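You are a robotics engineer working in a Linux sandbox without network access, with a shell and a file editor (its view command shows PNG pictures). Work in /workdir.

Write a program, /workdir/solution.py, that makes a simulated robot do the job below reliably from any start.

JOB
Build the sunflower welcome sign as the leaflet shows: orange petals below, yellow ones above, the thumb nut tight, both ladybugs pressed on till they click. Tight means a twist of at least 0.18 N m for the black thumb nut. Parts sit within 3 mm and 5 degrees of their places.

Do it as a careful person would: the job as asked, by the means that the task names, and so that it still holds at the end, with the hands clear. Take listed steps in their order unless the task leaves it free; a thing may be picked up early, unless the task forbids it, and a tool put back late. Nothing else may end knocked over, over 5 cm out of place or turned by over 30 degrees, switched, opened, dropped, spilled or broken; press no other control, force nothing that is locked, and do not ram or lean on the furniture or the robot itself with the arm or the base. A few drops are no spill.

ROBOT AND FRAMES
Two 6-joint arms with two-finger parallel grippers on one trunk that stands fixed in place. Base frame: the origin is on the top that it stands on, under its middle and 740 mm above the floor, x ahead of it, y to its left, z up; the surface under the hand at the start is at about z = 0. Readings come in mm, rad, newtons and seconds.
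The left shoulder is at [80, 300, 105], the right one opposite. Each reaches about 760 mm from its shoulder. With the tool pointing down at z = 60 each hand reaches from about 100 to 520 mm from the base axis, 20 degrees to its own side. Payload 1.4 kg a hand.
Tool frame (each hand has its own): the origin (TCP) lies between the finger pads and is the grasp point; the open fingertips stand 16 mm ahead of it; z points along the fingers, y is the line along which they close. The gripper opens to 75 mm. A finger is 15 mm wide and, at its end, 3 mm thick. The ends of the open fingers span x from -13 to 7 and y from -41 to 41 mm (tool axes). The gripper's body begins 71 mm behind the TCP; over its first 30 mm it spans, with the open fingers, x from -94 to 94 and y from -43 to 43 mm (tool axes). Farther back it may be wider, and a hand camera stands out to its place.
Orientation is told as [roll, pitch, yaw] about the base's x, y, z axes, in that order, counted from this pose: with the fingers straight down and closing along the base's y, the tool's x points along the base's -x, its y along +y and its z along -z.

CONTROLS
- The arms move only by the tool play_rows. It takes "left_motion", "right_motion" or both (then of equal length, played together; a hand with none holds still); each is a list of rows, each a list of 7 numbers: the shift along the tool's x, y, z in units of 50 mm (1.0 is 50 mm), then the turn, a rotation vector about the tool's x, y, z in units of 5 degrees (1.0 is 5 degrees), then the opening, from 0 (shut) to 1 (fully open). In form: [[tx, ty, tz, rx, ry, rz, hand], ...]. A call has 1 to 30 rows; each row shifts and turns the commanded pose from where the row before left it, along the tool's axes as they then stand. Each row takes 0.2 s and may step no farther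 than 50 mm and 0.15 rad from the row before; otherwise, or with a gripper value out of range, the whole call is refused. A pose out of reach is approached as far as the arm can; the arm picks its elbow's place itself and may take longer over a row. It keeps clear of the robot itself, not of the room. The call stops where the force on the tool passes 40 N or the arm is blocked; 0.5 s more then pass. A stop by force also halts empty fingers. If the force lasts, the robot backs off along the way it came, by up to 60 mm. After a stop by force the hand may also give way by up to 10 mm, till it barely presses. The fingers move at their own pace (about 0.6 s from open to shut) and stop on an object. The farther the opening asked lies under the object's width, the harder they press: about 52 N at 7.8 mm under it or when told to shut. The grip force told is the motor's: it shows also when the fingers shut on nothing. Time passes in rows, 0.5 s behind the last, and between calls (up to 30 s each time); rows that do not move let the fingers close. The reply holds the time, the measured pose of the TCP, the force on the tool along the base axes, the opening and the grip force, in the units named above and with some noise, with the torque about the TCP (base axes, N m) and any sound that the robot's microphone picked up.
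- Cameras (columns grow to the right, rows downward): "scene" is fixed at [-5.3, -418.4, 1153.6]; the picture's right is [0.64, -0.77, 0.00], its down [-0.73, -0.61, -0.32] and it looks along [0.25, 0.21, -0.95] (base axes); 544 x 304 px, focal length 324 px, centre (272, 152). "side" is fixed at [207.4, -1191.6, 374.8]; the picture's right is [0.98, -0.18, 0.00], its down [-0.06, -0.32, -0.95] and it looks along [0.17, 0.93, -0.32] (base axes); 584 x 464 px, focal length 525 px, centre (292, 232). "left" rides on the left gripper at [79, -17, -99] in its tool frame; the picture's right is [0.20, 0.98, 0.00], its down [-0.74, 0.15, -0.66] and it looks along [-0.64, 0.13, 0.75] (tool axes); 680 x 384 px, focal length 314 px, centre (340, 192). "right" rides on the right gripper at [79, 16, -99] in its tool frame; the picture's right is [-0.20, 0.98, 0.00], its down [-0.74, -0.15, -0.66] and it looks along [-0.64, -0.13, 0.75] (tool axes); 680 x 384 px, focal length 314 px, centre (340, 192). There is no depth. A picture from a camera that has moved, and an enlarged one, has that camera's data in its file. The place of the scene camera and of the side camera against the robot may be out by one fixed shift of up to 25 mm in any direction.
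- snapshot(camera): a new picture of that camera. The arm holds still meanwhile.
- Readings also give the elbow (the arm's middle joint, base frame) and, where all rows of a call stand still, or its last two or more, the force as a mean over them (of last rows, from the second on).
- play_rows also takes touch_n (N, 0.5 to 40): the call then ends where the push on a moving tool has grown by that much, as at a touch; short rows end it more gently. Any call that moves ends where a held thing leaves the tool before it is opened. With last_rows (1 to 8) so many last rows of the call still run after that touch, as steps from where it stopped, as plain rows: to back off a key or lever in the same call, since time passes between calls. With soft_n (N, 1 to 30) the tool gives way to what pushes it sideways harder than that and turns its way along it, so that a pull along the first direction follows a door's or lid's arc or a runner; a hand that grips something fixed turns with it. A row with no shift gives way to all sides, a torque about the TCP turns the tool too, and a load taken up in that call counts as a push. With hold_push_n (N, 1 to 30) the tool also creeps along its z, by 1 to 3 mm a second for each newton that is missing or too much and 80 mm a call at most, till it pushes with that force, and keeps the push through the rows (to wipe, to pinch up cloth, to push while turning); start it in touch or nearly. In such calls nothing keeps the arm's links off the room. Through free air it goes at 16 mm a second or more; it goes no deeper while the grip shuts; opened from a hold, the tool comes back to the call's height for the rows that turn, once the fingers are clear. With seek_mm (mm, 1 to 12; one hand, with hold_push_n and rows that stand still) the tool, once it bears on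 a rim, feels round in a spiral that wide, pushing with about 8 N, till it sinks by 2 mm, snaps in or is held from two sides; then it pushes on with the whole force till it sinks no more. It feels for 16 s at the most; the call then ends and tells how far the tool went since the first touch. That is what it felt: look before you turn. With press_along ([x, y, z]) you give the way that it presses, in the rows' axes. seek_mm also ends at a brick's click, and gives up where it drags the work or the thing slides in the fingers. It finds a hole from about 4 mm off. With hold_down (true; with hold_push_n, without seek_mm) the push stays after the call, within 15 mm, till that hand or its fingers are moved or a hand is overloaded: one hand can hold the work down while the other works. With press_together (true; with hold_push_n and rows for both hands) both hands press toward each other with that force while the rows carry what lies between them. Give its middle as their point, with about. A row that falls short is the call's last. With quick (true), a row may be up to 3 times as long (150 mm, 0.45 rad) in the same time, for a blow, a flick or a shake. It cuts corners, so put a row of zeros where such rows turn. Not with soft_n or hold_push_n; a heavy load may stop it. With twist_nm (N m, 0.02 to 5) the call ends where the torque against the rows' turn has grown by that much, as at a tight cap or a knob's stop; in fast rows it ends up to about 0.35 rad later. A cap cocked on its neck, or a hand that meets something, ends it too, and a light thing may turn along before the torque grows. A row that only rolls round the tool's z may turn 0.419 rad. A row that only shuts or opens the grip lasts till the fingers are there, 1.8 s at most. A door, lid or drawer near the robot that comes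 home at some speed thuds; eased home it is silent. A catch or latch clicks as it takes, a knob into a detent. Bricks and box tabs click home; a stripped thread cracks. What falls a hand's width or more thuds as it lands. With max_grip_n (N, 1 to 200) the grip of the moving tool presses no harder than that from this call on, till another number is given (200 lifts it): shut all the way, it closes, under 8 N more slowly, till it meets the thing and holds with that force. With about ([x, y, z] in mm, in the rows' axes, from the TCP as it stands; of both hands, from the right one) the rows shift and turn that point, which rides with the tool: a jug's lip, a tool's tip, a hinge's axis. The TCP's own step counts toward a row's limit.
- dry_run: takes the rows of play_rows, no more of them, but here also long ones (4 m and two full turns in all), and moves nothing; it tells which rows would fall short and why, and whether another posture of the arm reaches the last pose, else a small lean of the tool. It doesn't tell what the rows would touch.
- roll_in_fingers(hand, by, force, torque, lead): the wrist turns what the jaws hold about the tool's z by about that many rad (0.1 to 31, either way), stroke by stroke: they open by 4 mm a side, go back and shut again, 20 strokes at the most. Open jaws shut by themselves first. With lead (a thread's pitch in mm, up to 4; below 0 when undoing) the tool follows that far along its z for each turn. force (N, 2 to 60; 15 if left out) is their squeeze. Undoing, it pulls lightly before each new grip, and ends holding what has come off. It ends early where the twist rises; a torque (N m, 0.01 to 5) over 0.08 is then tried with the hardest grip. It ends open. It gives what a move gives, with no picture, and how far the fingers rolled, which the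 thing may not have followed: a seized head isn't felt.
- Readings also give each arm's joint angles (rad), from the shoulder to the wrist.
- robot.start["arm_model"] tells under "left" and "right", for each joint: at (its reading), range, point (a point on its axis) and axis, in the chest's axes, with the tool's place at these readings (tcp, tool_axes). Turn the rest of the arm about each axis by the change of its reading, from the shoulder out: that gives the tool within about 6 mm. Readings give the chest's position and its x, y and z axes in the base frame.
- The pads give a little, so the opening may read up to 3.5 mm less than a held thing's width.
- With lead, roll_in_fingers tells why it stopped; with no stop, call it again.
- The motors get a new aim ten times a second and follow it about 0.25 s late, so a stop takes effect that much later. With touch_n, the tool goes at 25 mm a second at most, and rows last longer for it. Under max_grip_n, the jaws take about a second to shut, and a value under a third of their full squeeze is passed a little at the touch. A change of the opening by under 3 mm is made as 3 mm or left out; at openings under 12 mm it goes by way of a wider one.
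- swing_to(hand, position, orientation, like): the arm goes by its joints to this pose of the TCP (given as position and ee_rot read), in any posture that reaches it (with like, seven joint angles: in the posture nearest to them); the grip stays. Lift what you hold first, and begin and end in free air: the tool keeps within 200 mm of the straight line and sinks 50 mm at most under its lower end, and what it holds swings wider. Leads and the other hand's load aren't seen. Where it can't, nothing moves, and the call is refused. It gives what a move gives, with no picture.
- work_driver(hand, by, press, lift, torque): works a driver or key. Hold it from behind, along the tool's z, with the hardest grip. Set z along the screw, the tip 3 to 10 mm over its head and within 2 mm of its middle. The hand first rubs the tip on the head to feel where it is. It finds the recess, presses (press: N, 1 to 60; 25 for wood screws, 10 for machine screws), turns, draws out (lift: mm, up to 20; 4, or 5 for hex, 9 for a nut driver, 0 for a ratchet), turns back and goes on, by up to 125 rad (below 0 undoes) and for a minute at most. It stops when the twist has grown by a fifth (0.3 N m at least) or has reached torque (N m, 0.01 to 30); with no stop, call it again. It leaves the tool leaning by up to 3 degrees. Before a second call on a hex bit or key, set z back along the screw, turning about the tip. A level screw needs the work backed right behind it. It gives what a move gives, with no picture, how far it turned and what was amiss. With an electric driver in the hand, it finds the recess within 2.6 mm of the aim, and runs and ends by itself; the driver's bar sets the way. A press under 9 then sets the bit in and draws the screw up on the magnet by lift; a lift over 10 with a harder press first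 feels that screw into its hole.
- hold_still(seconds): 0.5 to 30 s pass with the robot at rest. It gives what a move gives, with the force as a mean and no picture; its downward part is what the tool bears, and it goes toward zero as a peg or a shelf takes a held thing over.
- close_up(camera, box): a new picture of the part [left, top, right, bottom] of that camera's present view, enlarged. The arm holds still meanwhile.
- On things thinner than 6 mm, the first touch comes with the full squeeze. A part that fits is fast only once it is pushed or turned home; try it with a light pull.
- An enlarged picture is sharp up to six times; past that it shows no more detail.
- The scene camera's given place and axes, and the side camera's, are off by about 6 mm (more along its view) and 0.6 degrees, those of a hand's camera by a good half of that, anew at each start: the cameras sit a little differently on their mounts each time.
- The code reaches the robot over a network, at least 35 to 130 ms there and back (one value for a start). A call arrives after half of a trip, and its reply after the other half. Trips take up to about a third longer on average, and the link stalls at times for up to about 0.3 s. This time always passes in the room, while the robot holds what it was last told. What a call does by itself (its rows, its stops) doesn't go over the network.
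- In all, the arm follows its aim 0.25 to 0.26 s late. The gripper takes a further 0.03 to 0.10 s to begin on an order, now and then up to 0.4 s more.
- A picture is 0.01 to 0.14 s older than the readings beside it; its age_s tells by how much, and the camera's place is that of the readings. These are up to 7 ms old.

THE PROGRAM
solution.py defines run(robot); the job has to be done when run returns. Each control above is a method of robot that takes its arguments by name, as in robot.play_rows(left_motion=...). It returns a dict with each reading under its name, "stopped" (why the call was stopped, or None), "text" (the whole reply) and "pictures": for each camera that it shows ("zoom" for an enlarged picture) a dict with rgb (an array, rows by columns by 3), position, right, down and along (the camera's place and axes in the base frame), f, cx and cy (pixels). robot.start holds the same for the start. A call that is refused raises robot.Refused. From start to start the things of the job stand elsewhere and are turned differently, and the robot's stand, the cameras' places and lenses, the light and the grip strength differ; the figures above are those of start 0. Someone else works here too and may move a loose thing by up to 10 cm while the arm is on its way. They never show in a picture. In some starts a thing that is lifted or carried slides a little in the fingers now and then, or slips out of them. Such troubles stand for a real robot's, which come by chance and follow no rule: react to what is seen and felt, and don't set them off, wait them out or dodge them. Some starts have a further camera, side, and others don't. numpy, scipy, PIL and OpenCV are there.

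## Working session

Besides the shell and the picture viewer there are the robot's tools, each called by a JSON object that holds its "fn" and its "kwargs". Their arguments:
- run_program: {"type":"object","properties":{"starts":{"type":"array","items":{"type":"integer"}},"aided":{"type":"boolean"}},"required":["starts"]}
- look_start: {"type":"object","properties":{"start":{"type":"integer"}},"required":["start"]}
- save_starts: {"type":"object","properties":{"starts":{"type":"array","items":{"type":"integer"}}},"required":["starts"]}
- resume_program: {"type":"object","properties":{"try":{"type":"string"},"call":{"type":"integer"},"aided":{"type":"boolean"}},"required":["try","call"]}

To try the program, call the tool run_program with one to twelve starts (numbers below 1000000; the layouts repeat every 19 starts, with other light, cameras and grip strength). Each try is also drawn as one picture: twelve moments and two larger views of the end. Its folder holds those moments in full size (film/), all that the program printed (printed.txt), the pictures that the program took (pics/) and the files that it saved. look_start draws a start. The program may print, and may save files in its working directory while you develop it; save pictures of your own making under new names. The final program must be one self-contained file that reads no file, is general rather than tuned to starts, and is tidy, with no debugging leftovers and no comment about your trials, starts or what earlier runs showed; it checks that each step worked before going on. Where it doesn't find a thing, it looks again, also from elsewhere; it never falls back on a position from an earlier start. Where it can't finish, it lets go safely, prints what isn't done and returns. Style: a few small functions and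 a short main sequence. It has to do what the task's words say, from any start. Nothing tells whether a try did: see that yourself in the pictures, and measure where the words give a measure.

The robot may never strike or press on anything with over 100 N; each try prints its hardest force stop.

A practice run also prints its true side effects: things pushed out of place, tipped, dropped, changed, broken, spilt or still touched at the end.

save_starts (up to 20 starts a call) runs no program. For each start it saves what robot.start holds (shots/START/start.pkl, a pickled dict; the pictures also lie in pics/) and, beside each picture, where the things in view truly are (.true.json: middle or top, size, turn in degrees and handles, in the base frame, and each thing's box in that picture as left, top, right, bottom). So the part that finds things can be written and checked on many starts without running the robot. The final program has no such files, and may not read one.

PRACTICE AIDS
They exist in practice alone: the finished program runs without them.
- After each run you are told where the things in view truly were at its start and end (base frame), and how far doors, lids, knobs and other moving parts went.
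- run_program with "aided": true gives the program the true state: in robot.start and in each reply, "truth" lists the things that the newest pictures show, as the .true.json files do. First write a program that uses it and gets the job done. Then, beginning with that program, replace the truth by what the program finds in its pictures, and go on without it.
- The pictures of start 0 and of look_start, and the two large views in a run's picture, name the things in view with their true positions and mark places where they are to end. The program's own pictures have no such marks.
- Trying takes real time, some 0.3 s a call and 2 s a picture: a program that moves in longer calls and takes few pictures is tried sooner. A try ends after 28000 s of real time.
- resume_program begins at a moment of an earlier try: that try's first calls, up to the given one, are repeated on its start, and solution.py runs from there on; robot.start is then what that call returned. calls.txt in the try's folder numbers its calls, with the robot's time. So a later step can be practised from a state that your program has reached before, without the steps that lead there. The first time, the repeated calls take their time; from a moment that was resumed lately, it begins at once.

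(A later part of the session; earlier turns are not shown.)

```bash
cd /workdir; ls; wc -l src/*.py; cat src/a_shapes.py
```

```text
an1.py
an2.py
base0.py
base1.py
base2.py
bundle.py
dev.py
fake.py
fitboard.py
fitfinger.py
fitparts.py
fitparts2.py
kin.py
ld.py
lg.sh
mk.sh
mont.py
pics
rp.py
runs
shots
sits.py
solution.py
src
start0
t1.py
t10.py
t11.py
t12.py
t13.py
t14.py
t2.py
t3.py
t4.py
t5.py
t6.py
t7.py
t8.py
t9.py
tmp
  245 src/a_shapes.py
  294 src/b_vision.py
  233 src/c_arm.py
  193 src/d_bench.py
   81 src/dbg.py
  122 src/e_job.py
   19 src/e_test.py
   41 src/e_x1.py
   22 src/e_x2.py
  202 src/f_do.py
 1452 total
"""Builds the sunflower welcome sign.

Lengths are in mm, angles in rad; a pose is a 4x4 matrix, in the base frame unless said otherwise.
The things are found by colour and then measured by laying their outlines on the edges in a hand
camera's picture. A held part and its place are measured in the same picture, so the errors of the
arm's readings drop out.
"""
from collections import namedtuple
from contextlib import suppress

import cv2
import numpy as np
from numpy import pi
from numpy.linalg import inv, norm
from scipy.linalg import block_diag
from scipy.ndimage import gaussian_filter1d
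from scipy.spatial import ConvexHull
from scipy.spatial.transform import Rotation


class Setback(Exception):
    """A step went wrong and has to be tried afresh."""


class BoardLost(Setback):
    """The board has to be found anew."""


# ---------------------------------------------------------------- poses (single or stacked)

def pose(x=0, y=0, z=0, rx=0, ry=0, rz=0):
    """The pose with this origin and this rotation vector."""
    v = np.stack(np.broadcast_arrays(x, y, z, rx, ry, rz), -1).astype(float)
    T = np.zeros(v.shape[:-1] + (4, 4))
    turns = Rotation.from_rotvec(v[..., 3:].reshape(-1, 3))
    T[..., :3, :3] = turns.as_matrix().reshape(T[..., :3, :3].shape)
    T[..., :3, 3], T[..., 3, 3] = v[..., :3], 1
    return T


def frame(origin, axes):
    """The pose with this origin and these x, y and z axes."""
    return pose(*origin, *Rotation.from_matrix(np.transpose(axes)).as_rotvec())


def twist(T):
    """The origin and the rotation vector of a pose."""
    turns = Rotation.from_matrix(T[..., :3, :3].reshape(-1, 3, 3)).as_rotvec()
    return np.concatenate([T[..., :3, 3], turns.reshape(T[..., :3, 3].shape)], -1)


def carry(T, points):
    """Points given in the frame T, in the frame that T is given in."""
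    return points @ T[..., :3, :3].swapaxes(-1, -2) + T[..., None, :3, 3]


def apart(A, B):
    """The distance and the angle between two poses."""
    step = twist(inv(A) @ B)
    return norm(step[..., :3], axis=-1), norm(step[..., 3:], axis=-1)


def grid(*axes):
    """All combinations of the values, one flat array for each list of values."""
    return [values.ravel() for values in np.meshgrid(*axes, indexing='ij')]


# ---------------------------------------------------------------- shapes

class Solid:
    """A convex piece of a thing. Its edges are kept as samples of four vectors each:
    the point, the step to the next sample and the normals of the two faces."""

    def __init__(self, colour, corners):
        self.colour, self.corners = colour, np.array(corners, float)
        hull = ConvexHull(self.corners)
        self.planes = np.unique(hull.equations.round(4), axis=0)
        self.centre = self.corners.mean(0)
        self.radius = norm(self.corners - self.centre, axis=1).max()
        face, side = grid(np.arange(hull.nsimplex), range(3))
        faces = hull.equations[[face, hull.neighbors[face, side]], :3]
        a, b = (self.corners[hull.simplices[face, (side + k) % 3]] for k in (1, 2))
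        length = norm(b - a, axis=1)
        crease = (face < hull.neighbors[face, side]) & (norm(faces[0] - faces[1], axis=1) > 1e-3)
        count = np.ceil(length / 2).astype(int) * crease * bool(colour)
        edge = np.repeat(np.arange(len(face)), count)
        along = (np.arange(len(edge)) - (count.cumsum() - count)[edge] + 0.5) / count[edge]
        step = (b - a)[edge] / count[edge, None]
        self.edges = np.stack([a[edge] + (b - a)[edge] * along[:, None], step, *faces[:, edge]], 1)


def box(colour, x, y, z, at=pose()):
    return Solid(colour, carry(at, np.column_stack(grid(x, y, z))))


def lathe(colour, profile, sides=12, at=pose()):
    """A turned piece; the profile lists (radius, height)."""
    angles = np.arange(sides) * 2 * pi / sides
    corners = [(r * np.cos(a), r * np.sin(a), z) for r, z in profile for a in angles]
    return Solid(colour, carry(at, np.array(corners)))


def blade(colour, length, half_widths):
    """A petal or a leaf, its tip towards +x."""
    stations = np.array([0, .06, .12, .2, .3, .4, .5, .6, .7, .8, .9, 1]) - 0.5
    return Solid(colour, [(s * (length - 2 * bevel), sign * (w - bevel), z)
                          for bevel, z in ((0.9, 0), (0, 0.9), (0, 10.7), (0.3, 11))
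                          for s, w in zip(stations, half_widths) for sign in (1, -1)])


def peg(at):
    return lathe('wood', [(3, 0), (3, 8.2), (2.3, 9.5)], at=at)


def fingers(width):
    """Both fingers in the tool's frame; a section is (z, far x, inner y, outer y)."""
    sections = [(15.6, -4, -0.2, 2.8), (-10.7, -28.2, 0.7, 7.4), (-35, -50.6, 2.4, 17.6)]
    return [Solid('black', [(x, sign * (width / 2 + y), z) for z, far, inner, outer in pair
                            for x, y in ((7, inner), (7, outer), (far, inner), (far, inner + 2))])
            for sign in (1, -1) for pair in (sections[:2], sections[1:])]


def gripper_body(width):
    """What lies behind the fingers, in the tool's frame."""
    roots = [box(None, (-98, 8), (sign * width / 2, sign * (width / 2 + 33)), (-70, -33))
             for sign in (1, -1)]
    return roots + [box(None, (-94, 12), (-45, 45), (-85, -60))]


SIXTHS = pose(rz=np.arange(6) * pi / 3)
FLOWER = pose(x=-56)
POST = FLOWER @ pose(rz=pi / 6)
TALL_PEGS = [pose(109.86, sign * 69.73, rz=sign * pi / 10) for sign in (1, -1)]

# turns: the headings in which a kind looks different. grip: its width between the fingers, and
# x and z of the fingertips on it. entry: how far it goes down over its pegs.
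Kind = namedtuple('Kind', 'name colour solids turns grip entry', defaults=(None, None, None))
ALL_ROUND = np.arange(72) * pi / 36

BOARD = Kind('board', 'blue', [
    Solid('blue', [(sx * (166 + r * np.cos(a)), sy * (103.5 + r * np.sin(a)), z)
                   for r, z in ((12.8, 0), (14, 1.2), (14, 14.8), (12.8, 16))
                   for a in np.linspace(0, pi / 2, 7) for sx in (1, -1) for sy in (1, -1)]),
    lathe('wood', [(9.3, 16), (9.3, 64.5), (8.5, 66)], 6, POST),
    lathe(None, [(3, 66), (3, 78)], at=POST),
    *[peg(FLOWER @ sixth @ pose(r, 0, 16)) for sixth in SIXTHS for r in (34, 51)],
    *[piece for at in TALL_PEGS for piece in (
        peg(at @ pose(-28, 0, 16)), lathe('wood', [(4.55, 16), (4.55, 27)], at=at),
        lathe('wood', [(3.1, 27), (3.1, 34), (2.1, 35.6)], at=at))]], ALL_ROUND[:36])
ORANGE = Kind('orange petal', 'orange', [blade('orange', 91.5, [
    7.33, 11.27, 14.44, 17.97, 21.08, 22.48, 22.19, 20.33, 16.97, 12.43, 7.08, 1.27])],
    ALL_ROUND, (45, -5, 2), 9.5)
YELLOW = Kind('yellow petal', 'yellow', [blade('yellow', 82.3, [
    7.5, 11.33, 14.51, 18.14, 21.32, 22.89, 22.57, 20.64, 17.21, 12.64, 7.2, 1.34])],
    ALL_ROUND, (45.5, -4.5, 2), 9.5)
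LEAF = Kind('leaf', 'green', [blade('green', 87.8, [
    7.26, 11.37, 14.74, 18.53, 21.78, 23.3, 23.08, 21.08, 17.6, 12.83, 7.26, 1.17])],
    ALL_ROUND, (46.5, -5, 2), 19.6)
STAR = Kind('star plate', 'wood', [
    lathe('wood', [(30.6, 0), (30.6, 6)], 32), lathe(None, [(17.6, 6), (17.6, 17)], 24),
    *[box('wood', (20, 69.8), (-6.8, 6.8), (0, 6), sixth) for sixth in SIXTHS],
    *[peg(sixth @ pose(r, 0, 6)) for sixth in SIXTHS for r in (34, 51)]],
    ALL_ROUND[:12], (35, 0, 8), 39)
DISC = Kind('seed disc', 'brown', [
    lathe('brown', [(55.5, 0), (56, 0.5), (56, 9.1), (54.1, 11)], 48),
    lathe(None, [(24, 11), (24, 22)], 24)], [0], (48, 0, 13), 22)
NUT = Kind('thumb nut', 'black', [
    lathe('black', [(14.6, 0), (16, 1.4), (16, 12.6), (14.6, 14)], 24)], [0], (32, 0, 3), 12)
BUG = Kind('ladybug', 'red', [lathe('red', [(11.3, 0)] + [
    (11.3 * np.cos(a), 7.6 + 8.3 * np.sin(a)) for a in np.linspace(0, 1.45, 6)], 24)],
    [0], (22.6, 0, 1.5), 8.6)
BLADES = (ORANGE, YELLOW, LEAF)
PARTS = (DISC, STAR, ORANGE, YELLOW, LEAF, BUG, NUT)
# The leaflet's frame lies under the middle of its lower edge, x pointing to its back.
SHEET = pose(ry=0.58)
LEAFLET = Kind('leaflet', None, [
    Solid(None, [(x, y, z) for x, z in ((0, 0), (170, 260), (200, 0)) for y in (-215, 215)]),
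    box(None, (190, 300), (-900, 900), (0, 600))], None)
TRUNK = Kind('trunk', None, [
    lathe(None, [(50, 0), (45, 130)]), lathe(None, [(25, 100), (25, 500)], at=pose(ry=-0.3)),
    *[piece for y in (300, -300) for piece in (
        box(None, (22, 98), (y - 102, y + 102), (0, 6)), lathe(None, [(50, 0), (50, 110)], at=pose(60, y)))]],
    None)
CLUTTER = Kind('whatever may lie on the table', None, [box(None, (-100, 900), (-1000, 700), (0, 22))], None)


class Thing:
    def __init__(self, kind, T):
        self.kind, self.T = kind, T
        self.support = 0    # the share of its outline that was found in the last picture
        self.edges = 0      # the length of that outline in pixels
        self.riders = []    # the parts that sit on it


def symmetries(kind):
    """The turns that leave the look of a kind unchanged."""
    return pose(rz=ALL_ROUND[::len(kind.turns)])


def footprint(kind):
    """Points all over the underside of a part."""
    corners = np.vstack([solid.corners for solid in kind.solids]) * [1, 1, 0]
    points = np.vstack([corners * share for share in (1, 0.75, 0.5, 0.25, 0)])
    return points[np.unique(points // 9, axis=0, return_index=True)[1]]


def nearby(things, distance, colour=None):
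    """The faces of each solid of the things, with the rays or points that come close to it.
    distance(centre) tells how far each ray or point lies from that centre."""
    for thing in things:
        for solid in thing.kind.solids:
            if colour in (None, solid.colour):
                close = np.flatnonzero(distance(carry(thing.T, solid.centre[None])[0]) < solid.radius)
                if len(close):
                    yield solid.planes @ inv(thing.T), close


def hidden(points, eye, things, colour=None):
    """Whether each point is hidden from the eye by the things, or by their pieces of one colour."""
    rays = (eye - points) / norm(eye - points, axis=1)[:, None]
    result = np.zeros(len(points), bool)

    def distance(centre):
        return np.sqrt(np.abs((eye - centre) @ (eye - centre) - (rays @ (eye - centre)) ** 2))

    for planes, close in nearby(things, distance, colour):
        height = points[close] @ planes[:, :3].T + planes[:, 3] + 0.25
        climb = (eye - points[close]) @ planes[:, :3].T + 1e-9
        enter = np.where(climb < 0, -height / climb, 0).max(1)
        result[close] |= enter < np.where(climb > 0, -height / climb, 1).min(1)
    return result


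def clearance(points, things, enough):
    """How far each point lies from the things, as far as that is under enough."""
    flat, enough = points.reshape(-1, 3), np.broadcast_to(enough, points.shape[:-1]).ravel()
    result, square = enough.astype(float), (flat ** 2).sum(1)

    def distance(centre):
        return np.sqrt(np.abs(square - flat @ (2 * centre) + centre @ centre)) - enough

    for planes, close in nearby(things, distance):
        gap = (flat[close] @ planes[:, :3].T + planes[:, 3]).max(1)
        result[close] = np.minimum(result[close], gap)
    return result.reshape(points.shape[:-1])
```

```bash
cd /workdir; cat src/b_vision.py
```

```text
# ---------------------------------------------------------------- pictures

FLAT = (12, 12, 0.1, 0.002, 0.002, 0.25)     # the spread of a loose part's pose on the table
CELL = 2                                     # mm in one cell of the table's map
CORNER = np.array([-80, -980])               # x and y of its first cell
CELLS = np.dstack([*(CORNER[:, None, None] + CELL * np.indices((450, 800))), np.zeros((450, 800))])
# Shares of red, green and blue, how far gloss may pale them, the range of brightness, and the
# colours that this one is easily taken for.
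COLOURS = {'blue': ((.34, .54, 1), .15, (.13, 2), ['grey']),
           'green': ((.39, 1, .28), .15, (.11, 2), ['grey']),
           'red': ((1, .17, .15), .15, (.16, 2), ['orange']),
           'orange': ((1, .45, .07), .28, (.3, 2), ['yellow', 'wood', 'red']),
           'yellow': ((1, .81, .08), .3, (.28, 2), ['orange', 'wood']),
           'wood': ((1, .79, .52), 0, (.25, 2), ['grey', 'yellow', 'orange']),
           'brown': ((1, .56, .37), 0, (.08, .36), ['grey']),
           'black': ((1, .95, .9), 0, (.01, .17), ['grey']),
           'grey': ((1, 1, .99), 0, (.3, 2), ['black'])}


def table_colour(rgb):
    """The colour cast of a picture, taken from its pale pixels."""
    pixels = rgb[::4, ::4].reshape(-1, 3).astype(float)
    low, high = pixels.min(1), pixels.max(1)
    pale = pixels[(low > high / 2) & (high > 75) & (high < 245)]
    return np.median(pale / pale[:, 1:2], 0)


def unlikeness(rgb, cast):
    """For each colour, how far each pixel is from it."""
    smooth = cv2.GaussianBlur(rgb, (0, 0), 0.6) / np.float32(255 * cast) + 0.04
    light, result = smooth.max(2), {}
    for name, (shade, gloss, brightness, _) in COLOURS.items():
        off, to_white = smooth / light[..., None] - np.float32(shade), 1 - np.float32(shade)
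        off -= (off @ to_white / (to_white @ to_white)).clip(0, gloss)[..., None] * to_white
        result[name] = norm(off, axis=2) + np.abs(np.log(light / light.clip(*brightness))) / 2
    return result


def sharp_scene(robot, zoom=3):
    """The scene camera's picture, put together from enlarged parts."""
    whole = robot.start['pictures']['scene']
    size = np.array(whole['rgb'].shape[1::-1])
    sharp = dict(whole, **{key: zoom * whole[key] for key in ('f', 'cx', 'cy')})
    sharp['rgb'] = cv2.resize(whole['rgb'], None, fx=zoom, fy=zoom)
    for corner in np.column_stack(grid(range(zoom), range(zoom))):
        box = np.clip([size * corner // zoom - 2, size * (corner + 1) // zoom + 2], 0, size)
        part = robot.close_up(camera='scene', box=box.ravel().tolist())['pictures']['zoom']
        scale = sharp['f'] / part['f']
        shift = [sharp[key] - 0.5 - scale * (part[key] - 0.5) for key in ('cx', 'cy')]
        cv2.warpAffine(part['rgb'], np.c_[scale * np.eye(2), shift], (zoom * size).tolist(), sharp['rgb'],
                       borderMode=cv2.BORDER_TRANSPARENT)
    return sharp


def nominal_camera(picture):
    return frame(picture['position'], [picture['right'], picture['down'], picture['along']])


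class View:
    """A picture, with the pose of its camera."""

    def __init__(self, picture, camera, cast):
        self.rgb, self.T = picture['rgb'].astype(np.float32), camera
        self.linear = (self.rgb / 255) ** 2.2       # blurred edges keep their place only in linear light
        self.f, self.middle = picture['f'], np.array([picture['cx'], picture['cy']]) - 0.5
        self.size = np.array(self.rgb.shape[1::-1])
        self.unlike = unlikeness(self.rgb, cast)

    def project(self, points):
        local = carry(inv(self.T), points)
        return self.f * local[..., :2] / np.maximum(local[..., 2:], 1) + self.middle

    def mask(self, colour):
        rivals = np.min([self.unlike[rival] for rival in COLOURS[colour][3]], 0)
        return np.uint8(self.unlike[colour] < rivals.clip(0, 0.33))

    def shows(self, pixels):
        return ((pixels > 3) & (pixels < self.size - 4)).all(-1)

    def sample(self, image, pixels):
        pixels = np.clip(pixels, -1, self.size).astype(np.float32)
        return cv2.remap(image, pixels, None, cv2.INTER_LINEAR, borderMode=cv2.BORDER_REPLICATE)

    def open_cells(self, blockers):
        """The cells of the table's map that the picture shows, and not at a grazing angle."""
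        eye = self.T[:3, 3]
        cells = CELLS[::2, ::2].reshape(-1, 3)
        shown = self.shows(self.project(cells)) & (norm(cells - eye, axis=1) < 200 + 1.7 * eye[2])
        shown[shown] = ~hidden(cells[shown], eye, blockers)
        shown = cv2.erode(shown.reshape(225, 400).astype(np.uint8), np.ones((3, 3)))
        return shown.repeat(2, 0).repeat(2, 1) > 0

    def shadow(self, kind, T):
        """For each solid, the outline of the cells that it hides."""
        eye = self.T[:3, 3]
        for solid in kind.solids:
            if solid.colour == kind.colour:
                rays = carry(T, solid.corners) - eye
                cells = (eye[:2] - rays[:, :2] * eye[2] / rays[:, 2:] - CORNER) / CELL
                yield cv2.convexHull(np.int32(cells[:, ::-1] * 16))[:, 0]


def paint(outlines):
    """Outlines (in sixteenths of a cell) as a small mask, and the cell of its corner."""
    outlines = list(outlines)
    corner = np.vstack(outlines).min(0) // 16
    mask = np.zeros((np.vstack(outlines).max(0) // 16 - corner + 2)[::-1], np.float32)
    for outline in outlines:
        cv2.fillConvexPoly(mask, outline - 16 * corner, 1, shift=4)
    return mask, corner[::-1]


def window(image, corner, size):
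    """A piece of the table's map, with zeros beyond its border."""
    shift = np.float32([[1, 0, -corner[1]], [0, 1, -corner[0]]])
    return cv2.warpAffine(image, shift, tuple(int(n) for n in size[::-1]), flags=cv2.INTER_NEAREST)


def best_match(view, kind, votes, cell, height):
    """The pose near this cell at which the kind covers the most votes, and their share."""
    eye = view.T[:3, 3]
    top = max(solid.centre[2] for solid in kind.solids if solid.colour == kind.colour) + height
    place = eye[:2] + (CORNER + CELL * cell - eye[:2]) * (1 - top / eye[2])
    reach, best = int(kind.solids[0].radius * 0.7 / CELL) + 2, (0, None)
    for turn in kind.turns:
        mask, corner = paint(view.shadow(kind, pose(*place, height, rz=turn)))
        area = window(votes, corner - reach, np.array(mask.shape) + 2 * reach)
        _, share, _, at = cv2.minMaxLoc(cv2.matchTemplate(area, mask, cv2.TM_CCORR) / mask.sum())
        if share > best[0]:
            shift = (np.array(at[::-1]) - reach) * CELL * (1 - top / eye[2])
            best = share, pose(*(place + shift), height, rz=turn)
    return best


def find(view, kind, shown, height=0, least=0.4):
    """The things of a kind that lie flat in the shown cells, roughly; their cells are struck off."""
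    own = view.sample(view.mask(kind.colour), view.project(CELLS))
    own = cv2.morphologyEx(own, cv2.MORPH_CLOSE, np.ones((4, 4))) * shown
    count, _, stats, middles = cv2.connectedComponentsWithStats(own)
    found, smallest = [], least * kind.solids[0].radius ** 2 / CELL ** 2
    for blob in 1 + np.argsort(-stats[1:, cv2.CC_STAT_AREA])[:16]:
        for _ in range(3 if stats[blob, cv2.CC_STAT_AREA] > smallest else 0):
            votes = np.float32(2.0 * own - 1) * shown
            share, T = best_match(view, kind, votes, middles[blob, ::-1], height)
            if share < least:
                break
            found.append(Thing(kind, T))
            found[-1].support = share
            for outline in view.shadow(kind, T):
                cv2.fillConvexPoly(shown.view(np.uint8), outline, 0, shift=4)
    return found


def share_shown(thing, shown):
    """The share of a part's footprint that lies in the shown cells."""
    cells = (carry(thing.T, footprint(thing.kind))[:, :2] - CORNER) // CELL
    return shown[tuple(np.clip(cells, 0, np.array(shown.shape) - 1).astype(int).T)].mean()


def find_parts(view, shown, blockers, expected):
    """All parts in the shown cells: those that stand out by colour, and those expected there."""
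    left = shown.copy()
    found = [thing for kind in PARTS for thing in find(view, kind, left)]
    found += [Thing(thing.kind, thing.T) for thing in expected if share_shown(thing, shown) > 0.5
              and not any(t.kind is thing.kind and apart(thing.T, t.T)[0] < 25 for t in found)]
    for thing in found:
        reach = np.clip(8 * view.f / apart(view.T, thing.T)[0], 5, 16)
        turns = (pose(), pose(x=-10, rz=pi)) if thing.kind in BLADES else [pose()]
        trials = [Thing(thing.kind, thing.T @ turn) for turn in turns]
        for trial in trials:
            fit(view, [trial], blockers, [slack_of(trial, FLAT)], (reach, 5, 2))
        thing.T = max(trials, key=lambda trial: trial.support).T
    return found


def find_leaflet(view):
    """The pose at which the leaflet's lower rim is brightest against its surroundings, or None."""
    along, up = np.linspace(-205, 205, 15), np.linspace(15, 130, 7)
    light = np.log(view.rgb.min(2) + 20)
    x, y, turn = grid(np.arange(420, 800, 5), np.arange(-550, 250, 7), np.arange(-0.3, 0.31, 0.03))
    poses = pose(x, y, rz=turn)

    def rim(inset):
        points = [(0, y, inset) for y in along] + [(0, s * (215 - inset), z) for s in (1, -1) for z in up]
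        pixels = view.project(carry(poses @ SHEET, np.array(points)))
        pixels = np.clip(pixels.round().astype(int), 0, view.size - 1)
        return light[pixels[..., 1], pixels[..., 0]]

    contrast = np.clip(rim(7) - rim(-7), -0.3, 0.3).mean(1)
    return poses[contrast.argmax()] if contrast.max() > 0.15 else None


class Slack:
    """A freedom to move about a centre that some things share, and how far it is likely used."""

    def __init__(self, centre, spread, things):
        self.centre, self.things, self.used = centre, things, np.zeros(6)
        self.covariance = np.diag(np.square(spread))

    def move(self, step):
        self.used += step
        motion = self.centre @ pose(*step) @ inv(self.centre)
        for thing in self.things:
            thing.T = motion @ thing.T


def slack_of(thing, spread, riders=()):
    """A thing's own slack; a round thing does not show its turn."""
    return Slack(thing.T, (*spread[:5], spread[5] if len(thing.kind.turns) > 1 else 1e-5), [thing, *riders])


def outline(view, thing, scene):
    """The thing's outline as far as it shows against other colours: for each sample the point in
    the thing's frame, the pixel, the outward normal there, the length in pixels and the colour."""
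    solids, eye = thing.kind.solids, view.T[:3, 3]
    edges = np.concatenate([solid.edges for solid in solids])
    colours = np.concatenate([np.full(len(solid.edges), solid.colour) for solid in solids])
    sight = (inv(thing.T) @ view.T)[:3, 3] - edges[:, 0]
    keep = (edges[:, 2:] @ sight[..., None]).prod((1, 2)) < 0
    keep[keep] = view.shows(view.project(carry(thing.T, edges[keep, 0])))
    keep[keep] = ~hidden(carry(thing.T, edges[keep, 0]), eye, scene)
    point, step, left, right = edges[keep].swapaxes(0, 1)
    pixel, ahead, out = view.project(carry(thing.T, np.array(
        [point, point + step / 10, point + (left + right) / 10])))
    normal = (ahead - pixel)[:, ::-1] * [10, -10]
    length = norm(normal, axis=1) + 1e-9
    normal *= (np.sign((normal * (out - pixel)).sum(1)) / length)[:, None]
    beside = np.c_[(pixel + 2.5 * normal - view.middle) / view.f, np.ones(len(pixel))]
    colours, shows = colours[keep], np.ones(len(pixel), bool)
    for colour in set(colours):
        shows[colours == colour] = ~hidden(carry(view.T, 2000 * beside[colours == colour]), eye, scene, colour)
    return point[shows], pixel[shows], normal[shows], length[shows], colours[shows]


def edge_offsets(view, pixel, normal, colours, reach):
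    """How far out along each normal the colour ends, in pixels; nan where it does not."""
    steps = np.arange(-reach - 3, reach + 3.1, 0.5)
    lines = pixel[:, None] + normal[:, None] * steps[:, None]
    slope, seen = (norm(gaussian_filter1d(view.sample(image, lines), 1.5, axis=1, order=1), axis=2)
                   for image in (view.linear, view.rgb))
    unlike = np.zeros(slope.shape)
    for colour in set(colours):
        unlike[colours == colour] = view.sample(view.unlike[colour], lines[colours == colour])
    inside, outside = np.roll(unlike, 4, 1), np.roll(unlike, -4, 1)
    peak = (slope >= np.roll(slope, 1, 1)) & (slope >= np.roll(slope, -1, 1)) & (np.abs(steps) <= reach)
    score = peak * (seen > 1.2) * (outside - inside - 0.08).clip(0, 0.4) * (0.6 - inside).clip(0, 0.3)
    score *= np.sqrt(seen) / (1 + (steps / reach) ** 2)
    rows, best = np.arange(len(pixel)), np.clip(score.argmax(1), 1, len(steps) - 2)
    a, b, c = (slope[rows, best + k] for k in (-1, 0, 1))
    offset = steps[best] + 0.25 * (a - c) / (a - 2 * b + c - 1e-9)
    return np.where(score[rows, best] > 0, offset, np.nan)


def fit(view, things, blockers, slacks, reaches, shared=0):
    """Uses the slacks to lay the things' outlines on the picture's edges, which are sought within
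    each of the reaches (pixels) in turn. shared adds to the covariance of the first two slacks.
    Gives the covariance that is left."""
    covariance = block_diag(*[slack.covariance for slack in slacks])
    covariance[:12, :12] += shared
    for reach in reaches:
        matches = []
        for thing in things:
            point, pixel, normal, length, colours = outline(view, thing, things + blockers)
            thing.edges, thing.support = length.sum(), 0
            if len(point):
                offset = edge_offsets(view, pixel, normal, colours, reach)
                thing.support = length[np.abs(offset) < 1.2].sum() / thing.edges
                ok = ~np.isnan(offset)
                target = (pixel * normal).sum(1) + offset
                matches.append((thing, point[ok], normal[ok], target[ok], length[ok]))
        for tolerance in (reach / 2, reach / 3, reach / 4):
            left = adjust(view, matches, slacks, inv(covariance), tolerance)
    return left


def adjust(view, matches, slacks, stiffness, tolerance):
    """One robust least-squares step of the slacks; gives their covariance."""
    A, b = stiffness, stiffness @ np.concatenate([slack.used for slack in slacks])
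    for thing, point, normal, target, length in matches:
        points = carry(thing.T, point)
        miss, *moved = (view.project(points + 0.01 * np.eye(4, 3, -1)[:, None]) * normal).sum(2) - target
        slope = (np.array(moved) - miss).T / 0.01
        J = np.zeros((len(miss), len(slacks), 6))
        for k, slack in enumerate(slacks):
            sense = (thing in slack.things) - (view in slack.things)
            if sense:
                lever, local = carry(inv(slack.centre), points), slope @ slack.centre[:3, :3]
                J[:, k] = sense * np.hstack([local, np.cross(lever, local)])
        J = J.reshape(len(miss), len(b))
        weight = np.minimum(length, 4) / (2 + 2 * tolerance ** 2) / (1 + (miss / tolerance) ** 2) ** 2
        A, b = A + J.T @ (J * weight[:, None]), b + J.T @ (miss * weight)
    for slack, step in zip(slacks, -np.linalg.solve(A, b).reshape(-1, 6)):
        slack.move(step)
    return inv(A)
```

```bash
cd /workdir; cat src/c_arm.py
```

```text
# ---------------------------------------------------------------- the arms

DOWN = pose(ry=pi)                                          # the tool, fingers down
ROW = np.array([50] * 3 + [pi / 36] * 3)                    # the units of a row
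FRICTION = np.array([10, 22, -20, 17, 17, -16]) / 1000      # how far each joint may stick
FADE = np.linspace(1.4, 0.6, 8)                             # a shake that dies away


class Arm:
    """One arm. Postures are joint readings; calibration turns them into true poses."""

    def __init__(self, robot, side):
        self.robot, self.side = robot, side
        model = {key: np.array(value) for key, value in robot.start['arm_model'][side].items()}
        chest = frame(robot.start['chest position'], robot.start['chest axes'])
        self.moving = np.ptp(model['range'], axis=1) > 0.1
        self.rest, self.limits = model['at'][self.moving], model['range'][self.moving].T
        self.pivots = carry(chest, model['point'][self.moving])
        axes = model['axis'][self.moving] @ chest[:3, :3].T
        self.axes = axes / norm(axes, axis=1)[:, None]
        upper, fore = np.diff(self.pivots[1:4], axis=0)
        self.limits[0, 2] = self.rest[2] - np.arccos(upper @ fore / norm(upper) / norm(fore)) + 0.1    # never straight
        self.screws = np.zeros((6, 4, 4))
        self.screws[:, :3, :3] = np.cross(np.eye(3), self.axes[:, None])
        self.screws[:, :3, 3] = np.cross(self.pivots, self.axes)
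        self.home = chest @ frame(model['tcp'], model['tool_axes'])
        self.bias = np.zeros(12)        # what the six joints' readings lack, and the tool's shift and turn
        self.error = pose()             # what else the last picture showed amiss
        self.sag = np.zeros(6)          # the readings less the command, at rest
        self.refused = []               # postures in which it would meet the robot
        self.opening, self.held, self.grip = 75, None, None     # grip: the held part in the tool's frame
        self.read(robot.start)
        picture = robot.start['pictures'][side]
        self.mount = inv(self.flange(self.q)) @ nominal_camera(picture)
        self.cast = table_colour(picture['rgb'])
        self.sight = View(picture, self.mount, self.cast)       # the camera in the tool's frame
        self.lookouts = self.high_postures()
        self.fresh = np.ones(len(self.lookouts))
        self.anchor()

    def links(self, q):
        turns = (q - self.rest)[..., None, None]
        joints = np.eye(4) + np.sin(turns) * self.screws + (1 - np.cos(turns)) * (self.screws @ self.screws)
        for k in range(1, 6):
            joints[..., k, :, :] = joints[..., k - 1, :, :] @ joints[..., k, :, :]
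        return joints

    def flange(self, q):
        """The tool's pose as the robot reads it."""
        return self.links(q)[..., 5, :, :] @ self.home

    def tool(self, q, change=0):
        """The tool's true pose."""
        bias = self.bias + change
        return self.error @ self.flange(q + bias[..., :6]) @ pose(*bias[..., 6:].T)

    def joints_for(self, T, seed):
        """The joint angles that bring the flange nearest to T, and whether they get it there."""
        q = seed + np.zeros(T.shape[:-2] + (6,))
        for _ in range(20):
            links = self.links(q)
            now, turned = links[..., 5, :, :] @ self.home, links[..., :3, :3]
            axes = (turned @ self.axes[..., None])[..., 0]
            levers = now[..., None, :3, 3] - (turned @ self.pivots[..., None])[..., 0] - links[..., :3, 3]
            J = np.concatenate([np.cross(axes, levers), 200 * axes], -1)
            swing = np.cross(now[..., :3, :3], T[..., :3, :3], axis=-2).sum(-1)
            miss = np.concatenate([(T - now)[..., :3, 3], 100 * swing], -1)
            if (np.abs(miss) < 0.01).all():
                break
            step = np.linalg.solve(J @ J.swapaxes(-1, -2) + 50 * np.eye(6), J @ miss[..., None])[..., 0]
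            step /= np.maximum(1, 2 * np.abs(step).max(-1, keepdims=True))
            q = np.clip(q + step, self.limits[0] - 0.1, self.limits[1] + 0.1)
        return q, (norm(miss, axis=-1) < 0.5) & (np.abs((T - now)[..., :3, :3]).max((-1, -2)) < 0.1)

    def solve(self, T, seed=None, margin=0.07):
        """The posture that puts the tool at T, and whether there is one."""
        if seed is None:
            x, y = np.moveaxis(T[..., :2, 3] - self.pivots[0, :2], -1, 0)
            seed = self.rest + np.arctan2(y, x)[..., None] * np.eye(6)[0] * self.axes[0, 2]
        q, ok = self.joints_for(inv(self.error) @ T @ inv(pose(*self.bias[6:])), seed + self.bias[:6])
        q = q - self.bias[:6]
        return q, ok & ((q > self.limits[0] + margin) & (q < self.limits[1] - margin)).all(-1)

    def high_postures(self):
        """Many postures from which the camera overlooks some of the table."""
        low, high = (-2.2, 210, 70, -0.5, -0.25, -1.8), (2.2, 520, 170, 0.3, 0.25, 1.8)
        bearing, radius, z, pitch, lean, roll = np.random.default_rng(0).uniform(low, high, (3000, 6)).T
        base = pose(*self.pivots[0, :2], rz=bearing)
        q, ok = self.solve(base @ pose(radius, 0, z, lean, pitch) @ pose(rz=roll) @ DOWN, margin=0.12)
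        return q[ok & ((self.tool(q) @ self.mount)[:, 2, 3] > 170)]

    def sees(self, q, points):
        """Whether the camera would have each point in near and open sight from each posture."""
        local = carry(inv(self.tool(q)), points)
        pixels = self.sight.project(local)
        clear = (pixels[..., 1] < 150) | (np.abs(pixels[..., 0] - 340) > 265)
        between = (np.abs(local[..., 1] - self.mount[1, 3]) < 0.16 * (local[..., 2] + 99)) & (pixels[..., 1] < 300)
        return self.sight.shows(pixels) & (clear | between) & (norm(local, axis=-1) < 400)

    def read(self, reply):
        turn = Rotation.from_euler('xyz', reply[self.side + '_ee_rot']).as_rotvec()
        seed = np.array(reply[self.side + '_joint angles'])[self.moving]
        self.width, self.reply = reply[self.side + '_width'], reply
        self.follow(pose(*reply[self.side + '_position'], *turn) @ DOWN, seed)

    def follow(self, flange, seed):
        self.q = self.joints_for(flange, seed)[0]
        if self.held:
            self.held.T = self.tool(self.q) @ self.grip

    def anchor(self):
        """Commands the posture that the arm is in, so that later rows start from a known pose."""
        self.command = np.clip(self.q, self.limits[0] + 0.02, self.limits[1] - 0.02)
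        T = self.flange(self.command)
        turn = Rotation.from_matrix((T @ DOWN)[:3, :3]).as_euler('xyz')
        try:
            self.read(self.robot.swing_to(hand=self.side, position=T[:3, 3].tolist(), orientation=turn.tolist(),
                                          like=self.reply[self.side + '_joint angles']))
        except self.robot.Refused:
            pass

    def rows(self, path):
        poses = self.flange(np.vstack([self.command, path]))
        steps = twist(inv(poses[:-1]) @ poses[1:]) / ROW
        return {self.side + '_motion': [[*row, self.opening / 75] for row in steps.tolist()]}

    def allowed(self, path):
        """Whether the robot would follow the path without meeting itself."""
        sparse = path[np.unique(np.linspace(0, len(path) - 1, 12).round().astype(int))]
        text = self.robot.dry_run(**self.rows(sparse))['text']
        if 'short' in text: print('    DRY', text, len(sparse), self.command, sparse[::3].round(2).tolist())
        return 'short' not in text

    def play(self, path):
        for first in range(0, len(path), 30):
            self.read(self.robot.play_rows(**self.rows(path[first:first + 30])))
            self.command = path[first:first + 30][-1]
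            if self.reply['stopped'] or 'out of reach' in self.reply['text']:
                reason = self.reply['stopped'] or 'the arm fell short'
                self.anchor()
                raise Setback(reason)

    def line(self, start, end):
        """Postures from start to end, a row apart."""
        probes = self.flange(np.linspace(start, end, 11))
        shift, turn = apart(probes[:-1], probes[1:])
        return np.linspace(start, end, int(10 * max(shift.max() / 35, turn.max() / 0.12)) + 2)[1:]

    def straight(self, T, stride):
        """Postures along the straight way of the tool to T, a stride apart."""
        start = self.tool(self.command + self.sag)
        shift, turn = apart(start, T)
        steps = np.linspace(0, twist(inv(start) @ T), int(max(shift / stride, turn / 0.03)) + 2)[1:]
        path, ok = self.solve(start @ pose(*steps.T), self.q, margin=0.03)
        if not ok.all():
            raise Setback('the way is out of reach')
        return path

    def shake_along(self, path, fade):
        """Follows the postures with a shake that keeps the joints from sticking, and lets that die away."""
        strength = np.r_[np.full(len(path) - 1, 1.1), fade]
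        path = np.vstack([path[:-1], path[[-1] * len(fade)]])
        load = max(1, norm(self.tool(path[-1])[:2, 3] - self.pivots[0, :2]) / 370)
        shake = FRICTION * [1, load, load, 1, 1, 1] * (strength * (-1) ** np.arange(len(path))[::-1])[:, None]
        self.play(np.vstack([np.repeat(path + shake, 2, 0), path[-1:]]) - self.sag)

    def glide(self, T, stride=6, fade=FADE):
        """Moves the tool straight to T."""
        self.shake_along(self.straight(T, stride), fade)

    def settle(self, T):
        """Glides to T in free air, and notes how far the joints sag there."""
        self.glide(T)
        self.sag = np.clip(0.4 * self.sag + 0.6 * (self.q - self.command), -0.02, 0.02)

    def press(self, force, path=None, **more):
        """Pushes straight down with the force, at rest or along the path; gives the reply's text."""
        rows = self.rows(np.array([self.command] * 15) if path is None else path)
        self.read(self.robot.play_rows(**rows, hold_push_n=force, press_along=list(-self.tool(self.q)[2, :3]), **more))
        text = self.reply['text']
        print('    PRESS', force, more, self.reply['time'], self.reply[self.side + '_force'], self.reply['stopped'], text[text.find('chest axes'):][-400:].replace('\n', ' | '))
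        self.anchor()
        return text

    def set_opening(self, opening):
        if min(opening, 75) != self.opening:
            self.opening = min(opening, 75)
            self.play(np.array([self.command] * 3))

    def view(self):
        picture = self.robot.snapshot(camera=self.side)['pictures'][self.side]
        self.error = pose()
        self.follow(nominal_camera(picture) @ inv(self.mount), self.q)
        return View(picture, self.tool(self.q) @ self.sight.T, self.cast)

    def gripper(self):
        return Thing(Kind('gripper', 'black', fingers(self.width) + gripper_body(self.width)), self.tool(self.q))

    def body(self):
        """The whole arm, generously, as something that blocks the sight."""
        joints = carry(self.links(self.q + self.bias[:6]), self.pivots[:, None])
        cube = np.column_stack(grid(*[(-48, 48)] * 3))
        centres, radii = self.spheres(self.q, self.width)
        hand = centres[:, None] + cube * (radii[:, None, None] + 15) / 55
        pieces = [joints[1:3] + cube, joints[2:4] + cube, np.vstack([joints[3:] + cube, hand])]
        return Thing(Kind('arm', None, [Solid(None, piece.reshape(-1, 3)) for piece in pieces], None), pose())

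    def find_fingers(self):
        """Measures where the camera sits against the open fingers; tells whether they were seen well."""
        view, gripper = self.view(), self.gripper()
        fit(view, [gripper], [], [Slack(gripper.T, (4, 4, 4, 0.004, 0.004, 0.004), [gripper])], (18, 9, 4, 2, 2))
        if gripper.support > 0.7:
            self.sight.T = inv(gripper.T) @ view.T
        return gripper.support > 0.7

    def spheres(self, q, opening):
        """Centres and radii of spheres that cover the hand, its camera, the wrist and the load."""
        z, across, face, side = grid([15.6, 12, 8, 3, -3, -11, -22, -35], np.linspace(0, 1, 5), (0, 1), (1, -1))
        far, thick = (np.interp(z, [-35, -10.7, 15.6], row) for row in ([-51, -28, -4], [18, 7.4, 2.8]))
        tips = np.c_[7 + (far - 7) * across, side * (opening / 2 + face * thick * (1 - 0.7 * across)), z, 0 * z]
        x, y = grid([-88, -60, -30, 0], np.array([-1, -0.5, 0, 0.5, 1]) * (opening / 2 + 22))
        body = np.c_[x, y, np.where(np.abs(y) > opening / 2, -54, -76), np.full(len(x), 18)]
        balls = np.vstack([tips, body, (88, self.mount[1, 3], -112, 27), (40, 8, -116, 18), (-44, 0, -120, 40)])
        if self.held:
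            underside = carry(self.grip, footprint(self.held.kind))
            balls = np.vstack([balls, np.c_[underside, np.zeros(len(underside))]])
        wrist = carry(self.links(q + self.bias[:6])[..., 4, :, :] @ self.home, np.array([[-112, 0, -163]]))
        return np.concatenate([carry(self.tool(q), balls[:, :3]), wrist], -2), np.r_[balls[:, 3], 52]

    def room(self, q, opening, things):
        """How far the hand stays from the table and the things in these postures, up to 30 mm."""
        centres, radii = self.spheres(q, opening)
        return (np.minimum(clearance(centres, things, radii + 30), centres[..., 2]) - radii).min(-1)
```

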